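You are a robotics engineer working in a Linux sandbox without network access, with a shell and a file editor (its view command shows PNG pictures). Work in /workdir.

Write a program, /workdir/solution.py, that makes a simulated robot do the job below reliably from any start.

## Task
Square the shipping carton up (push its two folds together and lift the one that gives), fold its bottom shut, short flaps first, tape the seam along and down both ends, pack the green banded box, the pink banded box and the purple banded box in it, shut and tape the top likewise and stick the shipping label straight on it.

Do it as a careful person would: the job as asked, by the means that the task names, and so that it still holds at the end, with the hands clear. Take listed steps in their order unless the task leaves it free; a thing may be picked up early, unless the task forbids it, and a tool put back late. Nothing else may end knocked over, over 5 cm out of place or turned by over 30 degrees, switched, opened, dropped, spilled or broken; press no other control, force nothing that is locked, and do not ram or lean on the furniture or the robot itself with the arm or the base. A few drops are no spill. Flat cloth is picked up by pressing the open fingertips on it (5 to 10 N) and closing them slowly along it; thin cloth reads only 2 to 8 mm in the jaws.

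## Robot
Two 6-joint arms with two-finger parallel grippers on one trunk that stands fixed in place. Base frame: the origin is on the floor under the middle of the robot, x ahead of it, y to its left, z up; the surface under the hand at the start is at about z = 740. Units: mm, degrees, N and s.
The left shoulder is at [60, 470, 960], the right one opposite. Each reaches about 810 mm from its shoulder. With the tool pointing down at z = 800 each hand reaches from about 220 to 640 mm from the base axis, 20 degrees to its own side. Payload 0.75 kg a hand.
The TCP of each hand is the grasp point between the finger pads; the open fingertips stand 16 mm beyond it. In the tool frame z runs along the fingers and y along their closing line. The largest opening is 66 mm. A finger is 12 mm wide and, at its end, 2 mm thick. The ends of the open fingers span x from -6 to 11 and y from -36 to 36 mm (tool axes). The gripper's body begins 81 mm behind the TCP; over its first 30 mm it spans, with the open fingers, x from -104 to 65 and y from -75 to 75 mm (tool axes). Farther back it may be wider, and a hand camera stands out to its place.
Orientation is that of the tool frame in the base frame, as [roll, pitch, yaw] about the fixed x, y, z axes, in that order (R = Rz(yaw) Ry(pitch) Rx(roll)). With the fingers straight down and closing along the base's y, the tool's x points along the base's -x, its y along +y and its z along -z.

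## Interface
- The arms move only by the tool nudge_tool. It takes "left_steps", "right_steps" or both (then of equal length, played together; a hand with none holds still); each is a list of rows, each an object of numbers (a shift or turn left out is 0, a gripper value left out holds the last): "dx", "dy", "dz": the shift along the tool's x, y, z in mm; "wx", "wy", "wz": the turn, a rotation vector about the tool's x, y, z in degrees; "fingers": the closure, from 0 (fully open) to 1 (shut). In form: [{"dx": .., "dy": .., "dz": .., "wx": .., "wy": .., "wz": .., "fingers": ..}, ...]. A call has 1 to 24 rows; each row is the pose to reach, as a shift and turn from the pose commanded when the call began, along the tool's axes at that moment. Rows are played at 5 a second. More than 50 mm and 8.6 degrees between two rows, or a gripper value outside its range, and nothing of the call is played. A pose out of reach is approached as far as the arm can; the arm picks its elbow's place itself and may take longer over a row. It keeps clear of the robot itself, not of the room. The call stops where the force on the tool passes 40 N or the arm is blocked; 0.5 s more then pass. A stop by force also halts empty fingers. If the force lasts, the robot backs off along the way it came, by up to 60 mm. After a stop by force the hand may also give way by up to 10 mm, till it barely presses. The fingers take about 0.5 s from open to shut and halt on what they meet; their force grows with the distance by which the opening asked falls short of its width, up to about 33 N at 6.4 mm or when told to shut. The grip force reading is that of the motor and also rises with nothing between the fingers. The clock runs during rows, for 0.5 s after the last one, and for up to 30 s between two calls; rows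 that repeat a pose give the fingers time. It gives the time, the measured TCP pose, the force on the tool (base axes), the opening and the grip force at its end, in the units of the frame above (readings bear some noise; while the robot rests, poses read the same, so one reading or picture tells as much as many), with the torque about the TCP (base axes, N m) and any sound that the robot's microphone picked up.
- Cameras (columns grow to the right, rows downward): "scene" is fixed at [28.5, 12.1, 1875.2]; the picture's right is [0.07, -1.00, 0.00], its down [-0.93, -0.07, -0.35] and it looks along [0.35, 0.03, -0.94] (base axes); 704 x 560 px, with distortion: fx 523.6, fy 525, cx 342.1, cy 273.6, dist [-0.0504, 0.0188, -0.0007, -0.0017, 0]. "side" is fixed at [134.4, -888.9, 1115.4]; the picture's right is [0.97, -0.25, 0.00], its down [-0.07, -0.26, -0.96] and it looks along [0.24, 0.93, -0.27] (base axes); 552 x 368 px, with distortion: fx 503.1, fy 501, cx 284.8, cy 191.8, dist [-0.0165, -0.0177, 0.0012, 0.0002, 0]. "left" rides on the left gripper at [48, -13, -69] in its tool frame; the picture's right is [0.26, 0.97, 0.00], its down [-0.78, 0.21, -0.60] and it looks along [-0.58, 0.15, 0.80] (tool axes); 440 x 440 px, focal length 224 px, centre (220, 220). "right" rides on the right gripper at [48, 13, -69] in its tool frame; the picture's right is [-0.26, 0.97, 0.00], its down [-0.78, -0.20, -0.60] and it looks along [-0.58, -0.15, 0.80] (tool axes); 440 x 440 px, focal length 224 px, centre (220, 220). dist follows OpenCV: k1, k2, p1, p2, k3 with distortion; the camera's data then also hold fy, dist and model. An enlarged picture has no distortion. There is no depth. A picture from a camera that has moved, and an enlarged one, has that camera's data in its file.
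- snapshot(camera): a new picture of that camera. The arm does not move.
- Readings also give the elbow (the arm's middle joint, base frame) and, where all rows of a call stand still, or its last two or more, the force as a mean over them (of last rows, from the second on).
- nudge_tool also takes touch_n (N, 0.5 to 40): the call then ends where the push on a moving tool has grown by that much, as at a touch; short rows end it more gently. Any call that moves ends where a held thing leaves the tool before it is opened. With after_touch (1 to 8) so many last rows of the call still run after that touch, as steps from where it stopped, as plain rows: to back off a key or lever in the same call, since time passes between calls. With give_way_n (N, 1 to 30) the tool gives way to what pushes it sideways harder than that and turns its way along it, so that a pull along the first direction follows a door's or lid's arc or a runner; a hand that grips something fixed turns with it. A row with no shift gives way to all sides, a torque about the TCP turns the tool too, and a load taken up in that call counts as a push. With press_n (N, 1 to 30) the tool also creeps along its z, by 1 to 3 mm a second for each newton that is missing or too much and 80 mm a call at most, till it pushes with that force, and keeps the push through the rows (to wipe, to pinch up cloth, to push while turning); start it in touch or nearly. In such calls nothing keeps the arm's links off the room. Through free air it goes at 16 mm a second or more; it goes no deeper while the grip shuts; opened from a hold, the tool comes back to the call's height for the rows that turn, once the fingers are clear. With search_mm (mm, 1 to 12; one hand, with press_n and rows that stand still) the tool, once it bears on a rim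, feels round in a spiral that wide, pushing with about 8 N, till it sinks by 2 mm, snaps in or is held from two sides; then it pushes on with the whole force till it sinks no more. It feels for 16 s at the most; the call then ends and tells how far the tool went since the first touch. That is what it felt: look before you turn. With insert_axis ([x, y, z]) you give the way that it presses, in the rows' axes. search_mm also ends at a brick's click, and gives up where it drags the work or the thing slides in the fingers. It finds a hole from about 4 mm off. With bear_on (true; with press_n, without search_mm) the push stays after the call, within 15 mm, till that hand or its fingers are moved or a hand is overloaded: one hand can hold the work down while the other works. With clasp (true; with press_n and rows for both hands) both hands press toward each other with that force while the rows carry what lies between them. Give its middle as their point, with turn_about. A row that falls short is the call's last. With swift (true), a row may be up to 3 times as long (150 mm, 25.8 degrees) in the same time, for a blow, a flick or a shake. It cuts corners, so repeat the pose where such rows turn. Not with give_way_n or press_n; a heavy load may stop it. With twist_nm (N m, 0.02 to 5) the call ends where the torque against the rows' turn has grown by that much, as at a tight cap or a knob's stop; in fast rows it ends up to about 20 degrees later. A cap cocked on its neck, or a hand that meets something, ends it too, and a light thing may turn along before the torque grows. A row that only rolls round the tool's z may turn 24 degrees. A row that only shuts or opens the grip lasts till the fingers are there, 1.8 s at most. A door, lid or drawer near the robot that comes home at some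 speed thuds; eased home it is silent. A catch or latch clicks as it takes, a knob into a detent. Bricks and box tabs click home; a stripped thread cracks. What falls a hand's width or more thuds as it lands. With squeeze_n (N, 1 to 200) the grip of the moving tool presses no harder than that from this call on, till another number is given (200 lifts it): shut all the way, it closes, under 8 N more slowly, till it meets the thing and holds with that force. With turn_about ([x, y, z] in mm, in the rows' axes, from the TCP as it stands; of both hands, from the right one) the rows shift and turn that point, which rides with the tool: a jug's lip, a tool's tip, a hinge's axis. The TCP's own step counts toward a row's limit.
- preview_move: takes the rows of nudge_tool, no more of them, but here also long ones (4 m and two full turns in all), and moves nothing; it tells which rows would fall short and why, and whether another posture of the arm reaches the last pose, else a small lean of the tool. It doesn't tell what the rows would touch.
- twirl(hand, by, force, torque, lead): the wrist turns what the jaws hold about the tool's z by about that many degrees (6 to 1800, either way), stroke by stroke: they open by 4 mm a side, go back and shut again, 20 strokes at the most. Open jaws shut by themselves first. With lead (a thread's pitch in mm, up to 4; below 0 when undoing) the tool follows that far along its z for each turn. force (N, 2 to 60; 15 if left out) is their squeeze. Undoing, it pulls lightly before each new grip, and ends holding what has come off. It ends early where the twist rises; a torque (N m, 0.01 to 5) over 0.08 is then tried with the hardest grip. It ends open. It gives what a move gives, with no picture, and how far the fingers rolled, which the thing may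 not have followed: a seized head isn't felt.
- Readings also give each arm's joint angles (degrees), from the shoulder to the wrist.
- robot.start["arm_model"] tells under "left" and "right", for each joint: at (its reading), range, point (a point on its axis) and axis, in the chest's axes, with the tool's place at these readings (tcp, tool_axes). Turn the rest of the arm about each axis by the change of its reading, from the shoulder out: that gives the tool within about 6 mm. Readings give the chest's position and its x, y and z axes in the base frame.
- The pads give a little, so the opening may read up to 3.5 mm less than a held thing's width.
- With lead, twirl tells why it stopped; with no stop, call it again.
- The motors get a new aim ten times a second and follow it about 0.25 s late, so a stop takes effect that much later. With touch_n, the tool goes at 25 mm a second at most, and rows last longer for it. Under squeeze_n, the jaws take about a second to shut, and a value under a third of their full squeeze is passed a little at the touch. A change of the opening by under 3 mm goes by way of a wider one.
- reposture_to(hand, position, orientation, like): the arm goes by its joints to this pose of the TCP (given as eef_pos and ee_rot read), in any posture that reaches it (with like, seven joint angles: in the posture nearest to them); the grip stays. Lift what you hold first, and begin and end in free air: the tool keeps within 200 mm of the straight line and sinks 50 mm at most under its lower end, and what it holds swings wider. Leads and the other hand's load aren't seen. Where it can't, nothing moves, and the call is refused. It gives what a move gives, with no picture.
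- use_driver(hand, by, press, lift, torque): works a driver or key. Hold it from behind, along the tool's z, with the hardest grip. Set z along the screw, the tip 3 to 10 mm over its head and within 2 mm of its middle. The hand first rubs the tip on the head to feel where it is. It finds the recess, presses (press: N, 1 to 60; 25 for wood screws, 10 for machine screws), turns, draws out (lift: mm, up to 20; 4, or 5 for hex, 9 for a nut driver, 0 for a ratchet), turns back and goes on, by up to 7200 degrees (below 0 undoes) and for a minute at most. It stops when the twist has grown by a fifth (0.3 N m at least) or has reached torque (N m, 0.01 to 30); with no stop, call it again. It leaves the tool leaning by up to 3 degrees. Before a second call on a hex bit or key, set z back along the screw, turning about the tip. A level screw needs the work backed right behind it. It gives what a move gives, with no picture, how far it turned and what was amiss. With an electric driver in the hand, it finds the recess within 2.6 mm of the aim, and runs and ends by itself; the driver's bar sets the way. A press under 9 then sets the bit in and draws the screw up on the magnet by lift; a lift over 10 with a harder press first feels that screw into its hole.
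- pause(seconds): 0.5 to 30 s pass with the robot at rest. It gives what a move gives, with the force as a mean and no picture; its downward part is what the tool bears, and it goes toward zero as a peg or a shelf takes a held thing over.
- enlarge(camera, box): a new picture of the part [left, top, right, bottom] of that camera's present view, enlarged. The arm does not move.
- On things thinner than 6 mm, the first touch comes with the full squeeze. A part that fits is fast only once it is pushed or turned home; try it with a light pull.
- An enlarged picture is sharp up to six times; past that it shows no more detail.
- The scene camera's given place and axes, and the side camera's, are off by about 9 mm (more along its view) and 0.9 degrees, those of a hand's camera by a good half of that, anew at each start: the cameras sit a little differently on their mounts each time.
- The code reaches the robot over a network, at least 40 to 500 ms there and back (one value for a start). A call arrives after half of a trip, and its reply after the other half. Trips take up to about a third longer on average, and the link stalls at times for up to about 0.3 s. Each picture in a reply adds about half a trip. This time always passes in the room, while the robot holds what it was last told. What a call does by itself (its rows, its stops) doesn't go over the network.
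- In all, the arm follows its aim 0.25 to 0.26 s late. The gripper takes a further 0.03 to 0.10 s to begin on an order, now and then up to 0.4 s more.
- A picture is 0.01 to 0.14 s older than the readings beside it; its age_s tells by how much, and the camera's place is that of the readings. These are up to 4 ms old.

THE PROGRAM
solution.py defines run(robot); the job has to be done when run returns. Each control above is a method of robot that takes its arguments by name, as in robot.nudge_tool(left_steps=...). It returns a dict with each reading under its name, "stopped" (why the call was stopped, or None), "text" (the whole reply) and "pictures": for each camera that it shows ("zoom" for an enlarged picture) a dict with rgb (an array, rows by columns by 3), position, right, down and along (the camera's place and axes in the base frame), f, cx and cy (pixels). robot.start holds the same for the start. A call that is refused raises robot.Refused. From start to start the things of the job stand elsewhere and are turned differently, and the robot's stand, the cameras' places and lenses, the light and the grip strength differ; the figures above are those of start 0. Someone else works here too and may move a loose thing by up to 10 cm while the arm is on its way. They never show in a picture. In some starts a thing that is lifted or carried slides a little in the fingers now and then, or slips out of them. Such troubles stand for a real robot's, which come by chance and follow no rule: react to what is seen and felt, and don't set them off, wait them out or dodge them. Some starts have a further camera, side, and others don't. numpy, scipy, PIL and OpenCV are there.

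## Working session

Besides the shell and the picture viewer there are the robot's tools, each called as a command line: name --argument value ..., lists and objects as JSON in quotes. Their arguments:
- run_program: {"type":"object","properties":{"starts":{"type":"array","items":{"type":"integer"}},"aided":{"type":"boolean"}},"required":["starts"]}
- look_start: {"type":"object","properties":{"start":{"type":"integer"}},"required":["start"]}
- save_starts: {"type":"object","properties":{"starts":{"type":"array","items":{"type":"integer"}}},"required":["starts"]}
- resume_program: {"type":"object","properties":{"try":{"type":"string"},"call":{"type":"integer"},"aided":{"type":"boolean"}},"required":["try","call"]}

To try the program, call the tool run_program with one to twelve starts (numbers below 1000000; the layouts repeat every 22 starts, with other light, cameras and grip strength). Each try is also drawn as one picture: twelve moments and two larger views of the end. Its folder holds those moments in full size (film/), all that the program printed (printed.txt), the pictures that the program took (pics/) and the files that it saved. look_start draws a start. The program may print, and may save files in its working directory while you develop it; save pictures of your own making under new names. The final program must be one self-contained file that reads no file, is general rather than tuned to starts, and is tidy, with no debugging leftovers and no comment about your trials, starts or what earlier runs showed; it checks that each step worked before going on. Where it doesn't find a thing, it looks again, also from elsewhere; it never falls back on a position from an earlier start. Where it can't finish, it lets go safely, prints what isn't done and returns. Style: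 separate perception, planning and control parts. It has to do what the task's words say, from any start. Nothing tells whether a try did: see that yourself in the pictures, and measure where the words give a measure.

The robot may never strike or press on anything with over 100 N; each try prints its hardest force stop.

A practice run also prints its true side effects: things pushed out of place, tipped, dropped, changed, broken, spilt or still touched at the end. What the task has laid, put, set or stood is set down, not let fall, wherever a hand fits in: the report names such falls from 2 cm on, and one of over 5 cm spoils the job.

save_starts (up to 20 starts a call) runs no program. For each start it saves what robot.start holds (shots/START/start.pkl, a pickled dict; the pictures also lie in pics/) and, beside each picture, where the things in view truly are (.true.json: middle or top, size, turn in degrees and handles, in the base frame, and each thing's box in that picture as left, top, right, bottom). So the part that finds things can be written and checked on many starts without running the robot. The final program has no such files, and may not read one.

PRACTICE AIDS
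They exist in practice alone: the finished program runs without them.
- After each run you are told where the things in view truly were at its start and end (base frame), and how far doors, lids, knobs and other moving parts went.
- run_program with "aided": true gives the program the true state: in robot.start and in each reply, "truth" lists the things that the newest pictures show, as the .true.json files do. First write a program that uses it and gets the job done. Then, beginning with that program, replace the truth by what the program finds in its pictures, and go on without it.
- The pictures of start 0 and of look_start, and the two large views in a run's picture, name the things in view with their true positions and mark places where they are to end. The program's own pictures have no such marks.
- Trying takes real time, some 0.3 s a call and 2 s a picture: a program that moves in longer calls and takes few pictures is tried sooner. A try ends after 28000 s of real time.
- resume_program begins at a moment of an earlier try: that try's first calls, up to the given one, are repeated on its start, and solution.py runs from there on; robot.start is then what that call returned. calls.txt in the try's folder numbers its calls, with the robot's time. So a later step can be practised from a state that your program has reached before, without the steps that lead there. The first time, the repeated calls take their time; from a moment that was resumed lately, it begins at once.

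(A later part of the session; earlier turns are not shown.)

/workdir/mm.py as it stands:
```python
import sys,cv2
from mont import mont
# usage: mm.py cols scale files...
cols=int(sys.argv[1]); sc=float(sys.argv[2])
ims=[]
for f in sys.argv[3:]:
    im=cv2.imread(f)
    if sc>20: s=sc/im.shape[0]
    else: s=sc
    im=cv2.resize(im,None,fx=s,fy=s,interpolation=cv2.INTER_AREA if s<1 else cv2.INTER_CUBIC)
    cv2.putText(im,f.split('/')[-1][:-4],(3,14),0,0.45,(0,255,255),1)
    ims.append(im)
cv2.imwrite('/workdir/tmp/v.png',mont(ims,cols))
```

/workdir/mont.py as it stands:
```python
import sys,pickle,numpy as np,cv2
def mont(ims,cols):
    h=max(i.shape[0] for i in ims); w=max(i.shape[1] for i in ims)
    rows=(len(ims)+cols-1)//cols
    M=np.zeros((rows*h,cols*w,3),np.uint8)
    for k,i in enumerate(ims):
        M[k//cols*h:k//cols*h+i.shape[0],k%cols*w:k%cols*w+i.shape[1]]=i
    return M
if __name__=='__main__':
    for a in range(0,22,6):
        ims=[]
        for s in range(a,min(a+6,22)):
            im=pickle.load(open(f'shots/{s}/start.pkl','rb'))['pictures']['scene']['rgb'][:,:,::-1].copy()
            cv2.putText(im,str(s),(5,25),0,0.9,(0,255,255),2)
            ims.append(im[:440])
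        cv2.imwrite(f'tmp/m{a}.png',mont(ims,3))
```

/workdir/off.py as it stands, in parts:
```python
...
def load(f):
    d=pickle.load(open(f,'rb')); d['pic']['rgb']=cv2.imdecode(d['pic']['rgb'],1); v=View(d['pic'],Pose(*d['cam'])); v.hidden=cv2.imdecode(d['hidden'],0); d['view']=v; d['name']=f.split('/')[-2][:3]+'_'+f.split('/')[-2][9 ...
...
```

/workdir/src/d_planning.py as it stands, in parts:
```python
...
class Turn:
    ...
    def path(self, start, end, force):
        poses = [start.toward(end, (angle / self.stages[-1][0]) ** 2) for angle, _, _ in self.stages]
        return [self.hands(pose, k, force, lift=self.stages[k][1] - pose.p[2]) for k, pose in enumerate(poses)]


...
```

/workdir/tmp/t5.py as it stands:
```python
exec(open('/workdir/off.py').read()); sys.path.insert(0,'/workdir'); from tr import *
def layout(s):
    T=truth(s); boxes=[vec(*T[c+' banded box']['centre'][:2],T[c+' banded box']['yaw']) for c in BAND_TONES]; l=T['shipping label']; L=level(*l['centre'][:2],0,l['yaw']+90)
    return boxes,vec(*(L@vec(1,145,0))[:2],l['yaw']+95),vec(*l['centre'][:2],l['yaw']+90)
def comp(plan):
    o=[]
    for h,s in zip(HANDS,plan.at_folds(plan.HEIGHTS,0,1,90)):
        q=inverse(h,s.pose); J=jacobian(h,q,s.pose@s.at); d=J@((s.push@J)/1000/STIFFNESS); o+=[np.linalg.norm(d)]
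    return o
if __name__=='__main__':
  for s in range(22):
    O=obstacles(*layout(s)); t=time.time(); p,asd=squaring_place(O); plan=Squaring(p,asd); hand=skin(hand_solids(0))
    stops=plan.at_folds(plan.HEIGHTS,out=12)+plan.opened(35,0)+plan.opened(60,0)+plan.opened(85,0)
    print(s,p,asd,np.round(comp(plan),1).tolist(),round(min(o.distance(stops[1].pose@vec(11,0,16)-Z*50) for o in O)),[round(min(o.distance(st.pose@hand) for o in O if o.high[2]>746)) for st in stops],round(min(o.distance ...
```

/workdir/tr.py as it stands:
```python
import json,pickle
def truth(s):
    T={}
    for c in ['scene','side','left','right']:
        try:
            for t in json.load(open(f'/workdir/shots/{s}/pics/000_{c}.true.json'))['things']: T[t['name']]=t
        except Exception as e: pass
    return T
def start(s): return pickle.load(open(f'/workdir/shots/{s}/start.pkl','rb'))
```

View /workdir/tmp/v.png

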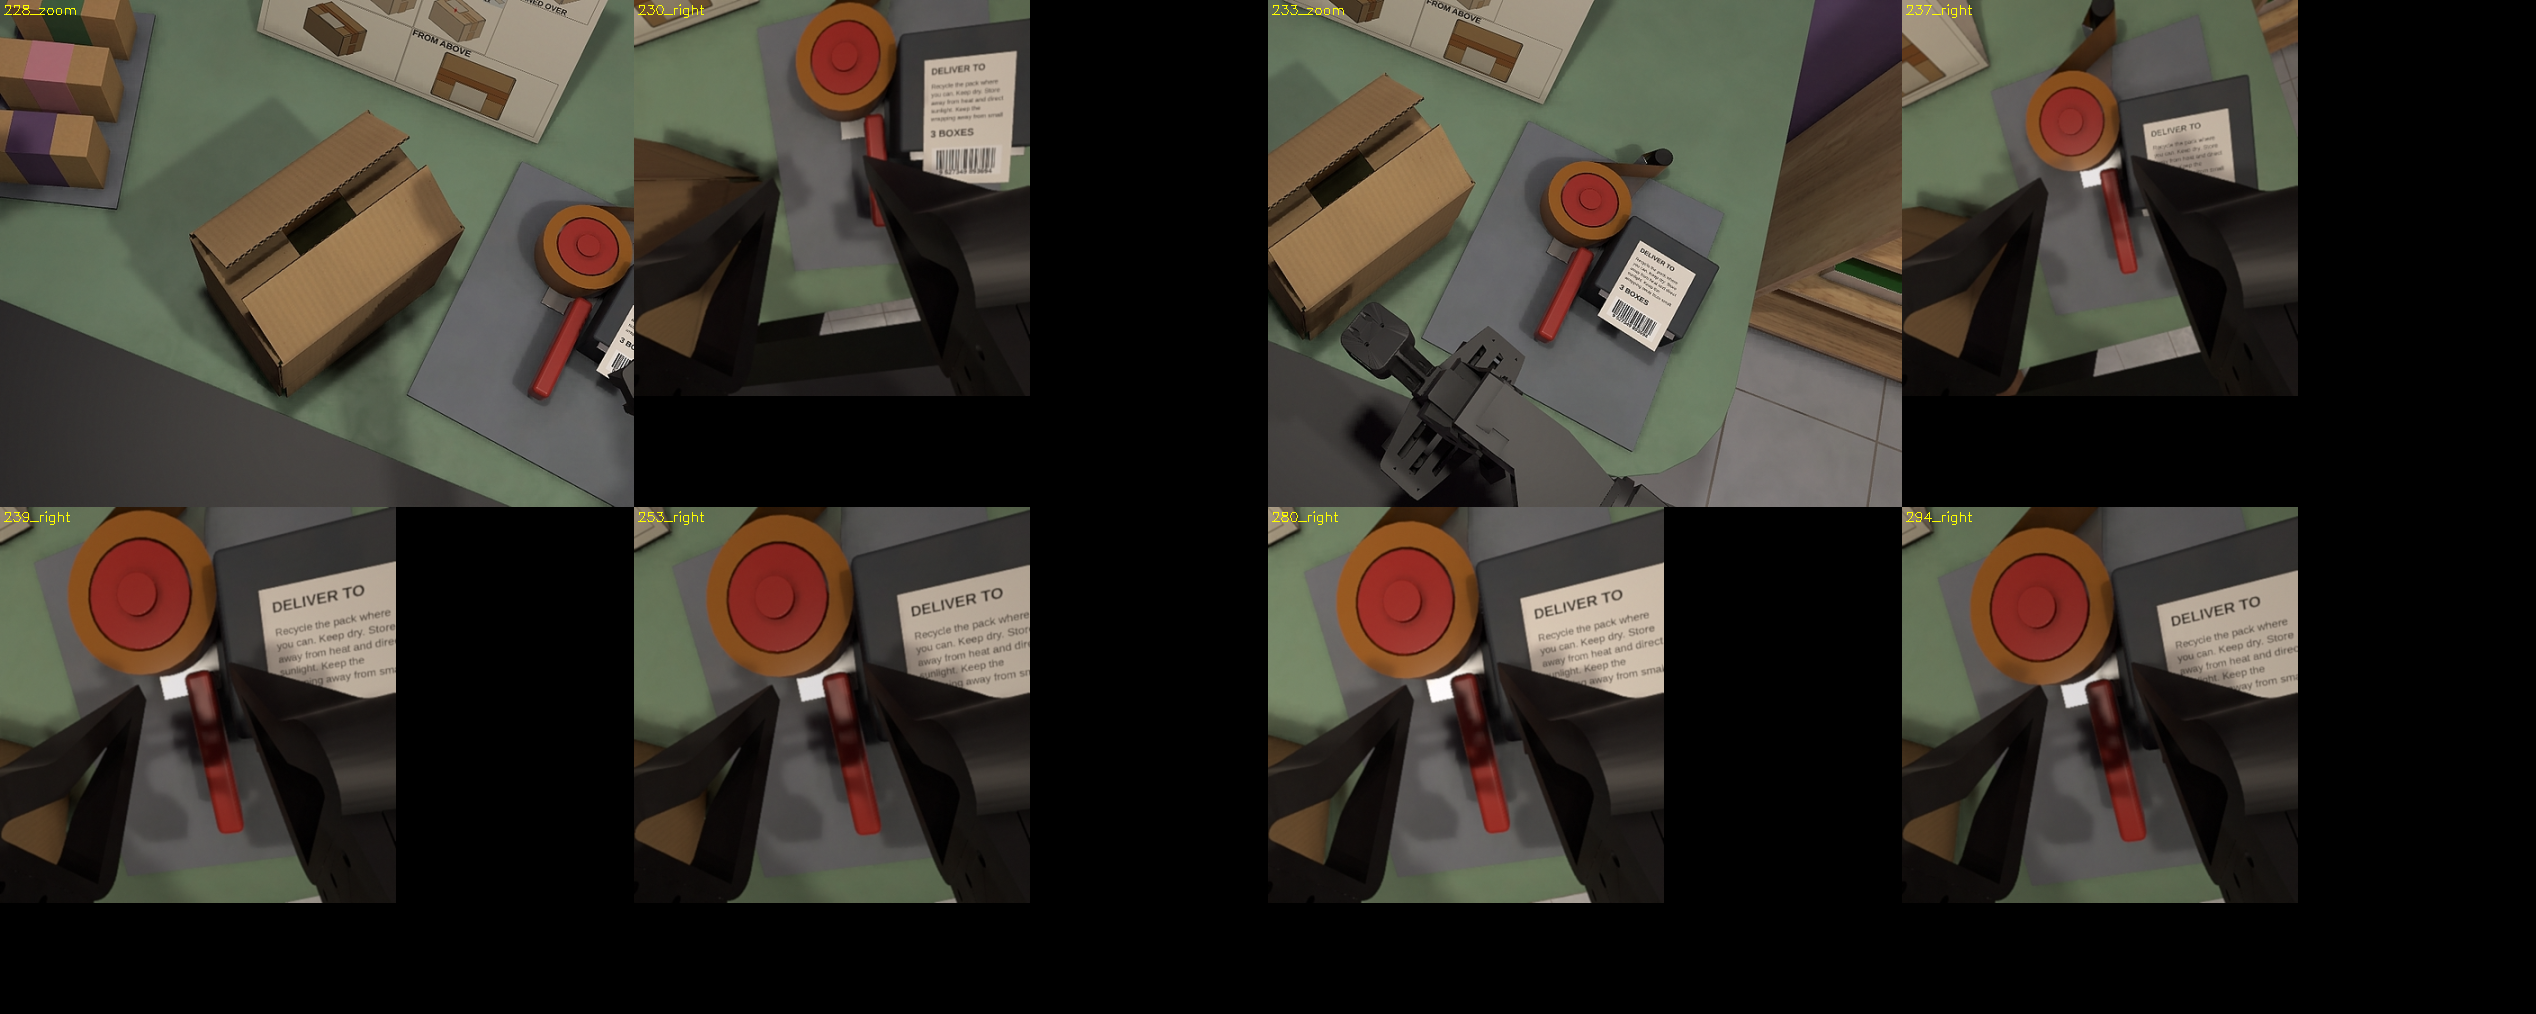

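```bash
cd /workdir; cat > tmp/g.py <<'E'
import sys; sys.path.insert(0,'/workdir')
from off import *
from tr import truth
import json
for f in glob.glob('shots/0/pics/*.true.json')+glob.glob('shots/14/pics/*.true.json')+glob.glob('shots/3/pics/*.true.json'):
    for t in json.load(open(f)) if isinstance(json.load(open(f)),list) else json.load(open(f)).get('things',[]):
        if any(w in t['name'] for w in ('feeder','gun','label')): print(f[6:8],{k:v for k,v in t.items() if k!='box'})
E
python3 tmp/g.py | sort -u | cut -c1-220; grep -n "def layout" -A14 tmp/t5.py; ls runs/085_start229/pics | grep png | tr '\n' ' ' | cut -c1-2500
```

```text
0/ {'name': 'shipping label', 'centre': [406.0, -404.0, 821.0], 'size': [76.0, 114.0, 0.0], 'yaw': -88.0, 'tilt': 0, 'foot_top_z': [820.0, 822.0]}
14 {'name': 'shipping label', 'centre': [413.0, -417.0, 821.0], 'size': [76.0, 114.0, 0.0], 'yaw': -90.0, 'tilt': 0, 'foot_top_z': [820.0, 822.0]}
3/ {'name': 'red tape gun', 'centre': [413.0, -260.0, 775.0], 'size': [307.0, 125.0, 58.0], 'yaw': -2.0, 'tilt': 0, 'foot_top_z': [746.0, 804.0], 'handles': [[319.0, -274.0, 775.0]]}
3/ {'name': 'shipping label', 'centre': [397.0, -402.0, 821.0], 'size': [76.0, 114.0, 0.0], 'yaw': -97.0, 'tilt': 0, 'foot_top_z': [820.0, 822.0]}
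2:def layout(s):
3-    T=truth(s); boxes=[vec(*T[c+' banded box']['centre'][:2],T[c+' banded box']['yaw']) for c in BAND_TONES]; l=T['shipping label']; L=level(*l['centre'][:2],0,l['yaw']+90)
4-    return boxes,vec(*(L@vec(1,145,0))[:2],l['yaw']+95),vec(*l['centre'][:2],l['yaw']+90)
5-def comp(plan):
6-    o=[]
7-    for h,s in zip(HANDS,plan.at_folds(plan.HEIGHTS,0,1,90)):
8-        q=inverse(h,s.pose); J=jacobian(h,q,s.pose@s.at); d=J@((s.push@J)/1000/STIFFNESS); o+=[np.linalg.norm(d)]
9-    return o
10-if __name__=='__main__':
11-  for s in range(22):
12-    O=obstacles(*layout(s)); t=time.time(); p,asd=squaring_place(O); plan=Squaring(p,asd); hand=skin(hand_solids(0))
13-    stops=plan.at_folds(plan.HEIGHTS,out=12)+plan.opened(35,0)+plan.opened(60,0)+plan.opened(85,0)
14-    print(s,p,asd,np.round(comp(plan),1).tolist(),round(min(o.distance(stops[1].pose@vec(11,0,16)-Z*50) for o in O)),[round(min(o.distance(st.pose@hand) for o in O if o.high[2]>746)) for st in stops],round(min(o.distance(skin(flat_carton(p))*[1,1,0]+[0,0,700]) for o in O)),'%.1fs'%(time.time()-t))
000_left.png 000_right.png 000_scene.png 000_side.png 002_zoom.png 005_left.png 007_left.png 010_left.png 012_left.png 016_left.png 018_left.png 021_left.png 023_left.png 027_right.png 030_right.png 032_right.png 035_right.png 037_right.png 040_right.png 042_right.png 045_right.png 048_zoom.png 051_zoom.png 052_zoom.png 055_zoom.png 057_zoom.png 072_zoom.png 074_zoom.png 099_zoom.png 107_zoom.png 109_zoom.png 112_zoom.png 126_zoom.png 127_zoom.png 129_zoom.png 138_zoom.png 140_zoom.png 152_zoom.png 153_zoom.png 155_zoom.png 166_zoom.png 169_right.png 171_right.png 179_zoom.png 183_zoom.png 193_zoom.png 232_zoom.png 256_right.png 258_zoom.png 259_zoom.png 261_left.png 262_right.png 264_zoom.png 266_zoom.png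 278_zoom.png 280_zoom.png 292_zoom.png 293_zoom.png 295_zoom.png 304_zoom.png 307_left.png 314_zoom.png 316_zoom.png 317_left.png 323_left.png 325_left.png 327_left.png 329_left.png 335_zoom.png 336_zoom.png 337_zoom.png 339_left.png 345_zoom.png 347_zoom.png 348_left.png 351_left.png 353_left.png 355_left.png 357_left.png 363_zoom.png 364_zoom.png 365_zoom.png 367_left.png 374_zoom.png 376_zoom.png 377_left.png 383_left.png 385_left.png 387_left.png 389_left.png 395_zoom.png 396_zoom.png 397_zoom.png 399_zoom.png 427_zoom.png 428_zoom.png 430_zoom.png 442_zoom.png 444_right.png 446_right.png 456_zoom.png 459_zoom.png 468_zoom.png 518_zoom.png 542_right.png 544_zoom.png 545_zoom.png 547_left.png 548_right.png 553_zoom.png 555_right.png 557_right.png 566_zoom.png 569_zoom.png 579_zoom.png 617_zoom.png 637_right.png 640_zoom.png 641_zoom.png 643_left.png 644_right.png 648_zoom.png 650_right.png 652_right.png 661_zoom.png 664_zoom.png 674_zoom.png 711_zoom.png 731_right.png 733_zoom.png 734_zoom.png 736_left.png 737_right.png 739_zoom.png 741_right.png 758_zoom.png 760_zoom.png 761_zoom.png 763_zoom.png 790_zoom.png 791_zoom.png 
```

```bash
cd /workdir && grep -l "label feeder" shots/*/pics/*.true.json | head -2; python3 - <<'E'
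import json,glob
n=0
for f in sorted(glob.glob('/workdir/shots/*/pics/*.true.json')):
    d=json.load(open(f)); d=d if isinstance(d,list) else d.get('things',[])
    for t in d:
        if 'feeder' in t['name'] and n<2: print({k:v for k,v in t.items() if k!='box'}); n+=1
E
P=runs/085_start229/pics; python3 mm.py 5 300 $P/456_zoom.png $P/459_zoom.png $P/468_zoom.png $P/518_zoom.png $P/545_zoom.png $P/547_left.png $P/548_right.png $P/641_zoom.png $P/643_left.png $P/644_right.png $P/734_zoom.png $P/736_left.png $P/737_right.png $P/259_zoom.png $P/261_left.png
```

```text
shots/2/pics/000_left.true.json
shots/2/pics/000_right.true.json
{'name': 'label feeder', 'centre': [427.0, -401.0, 783.0], 'size': [120.0, 118.0, 75.0], 'yaw': -96.0, 'tilt': 0, 'foot_top_z': [746.0, 821.0]}
{'name': 'label feeder', 'centre': [427.0, -401.0, 783.0], 'size': [120.0, 118.0, 75.0], 'yaw': -96.0, 'tilt': 0, 'foot_top_z': [746.0, 821.0]}
```

View /workdir/tmp/v.png

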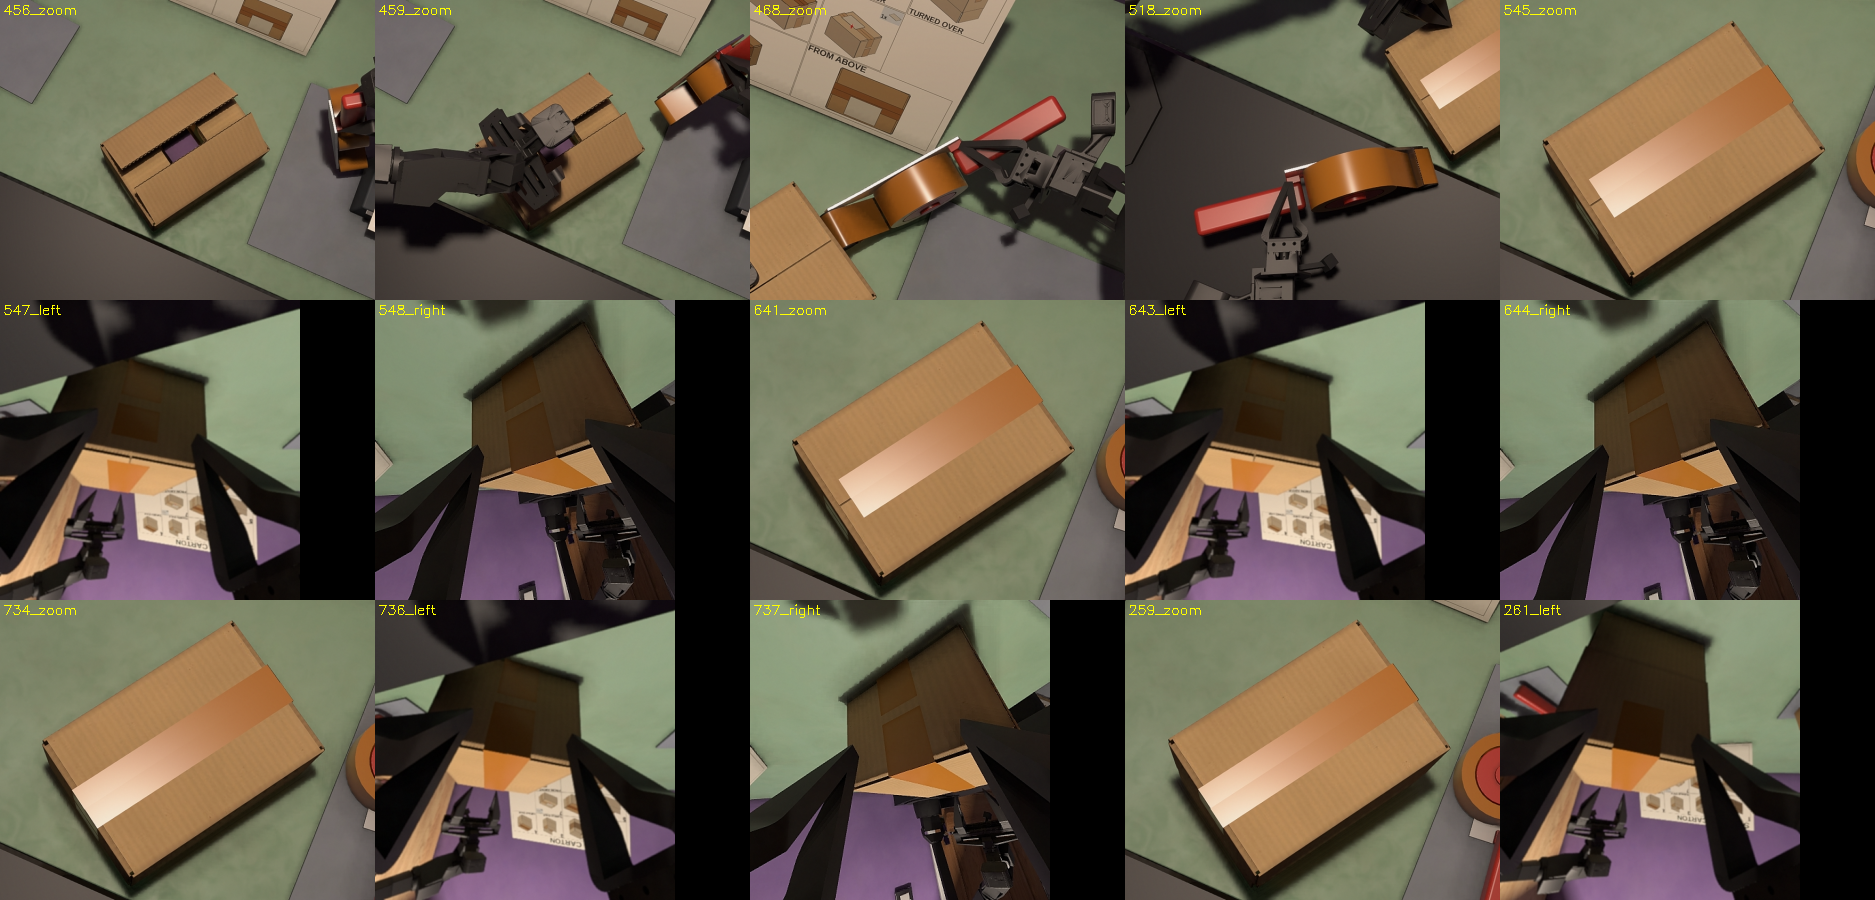

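```bash
cd /workdir && cmp solution.py old/final_085.py && echo same && wc -l src/* solution.py && cat tmp/ver.py && ls | head -50
```

```text
same
   174 src/a_geometry.py
   119 src/b_things.py
   390 src/c_perception.py
   425 src/d_planning.py
   291 src/e_motion.py
   811 src/f_job.py
  2184 solution.py
  4394 total
import sys,glob,os,re
from PIL import Image, ImageDraw
def pics(d):
    return sorted(glob.glob(d+'/pics/*.png'))
def sheet(dirs,out,S=300):
    rows=[]
    for d in dirs:
        p=pics(d)
        names=[os.path.basename(x) for x in p]
        # tape checks: a left picture followed directly by a right one
        pairs=[(p[i],p[i+1]) for i in range(len(p)-1) if names[i].endswith('left.png') and names[i+1].endswith('right.png') and int(names[i][:3 if names[i][3]=='_' else 4])>100 and int(names[i+1].split('_')[0])-int(names[i].split('_')[0])==1]
        zs=[x for x in p if x.endswith('zoom.png')]
        row=[]
        if pairs: row+=list(pairs[0])
        if len(pairs)>1: row+=list(pairs[-1])
        row.append(zs[-1])
        rows.append((d,row))
    W=max(len(r) for _,r in rows)
    im=Image.new('RGB',(W*S,len(rows)*S))
    for j,(d,r) in enumerate(rows):
        for i,f in enumerate(r):
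            a=Image.open(f).convert('RGB'); a.thumbnail((S,S),Image.LANCZOS)
            im.paste(a,(i*S,j*S))
            ImageDraw.Draw(im).text((i*S+3,j*S+3),d.split('start')[1]+' '+os.path.basename(f),fill=(255,255,0))
    im.save(out)
if __name__=='__main__':
    sheet([glob.glob('runs/%s_start%s'%(sys.argv[1],s))[0] for s in sys.argv[3:]],sys.argv[2])
dry.py
exp
final.sh
kin.py
lg.sh
lint.py
mk.sh
mm.py
mont.py
off.py
old
pics
pv.sh
runs
shots
sm.sh
solution.py
src
start0
sub.py
tmp
tr.py
```

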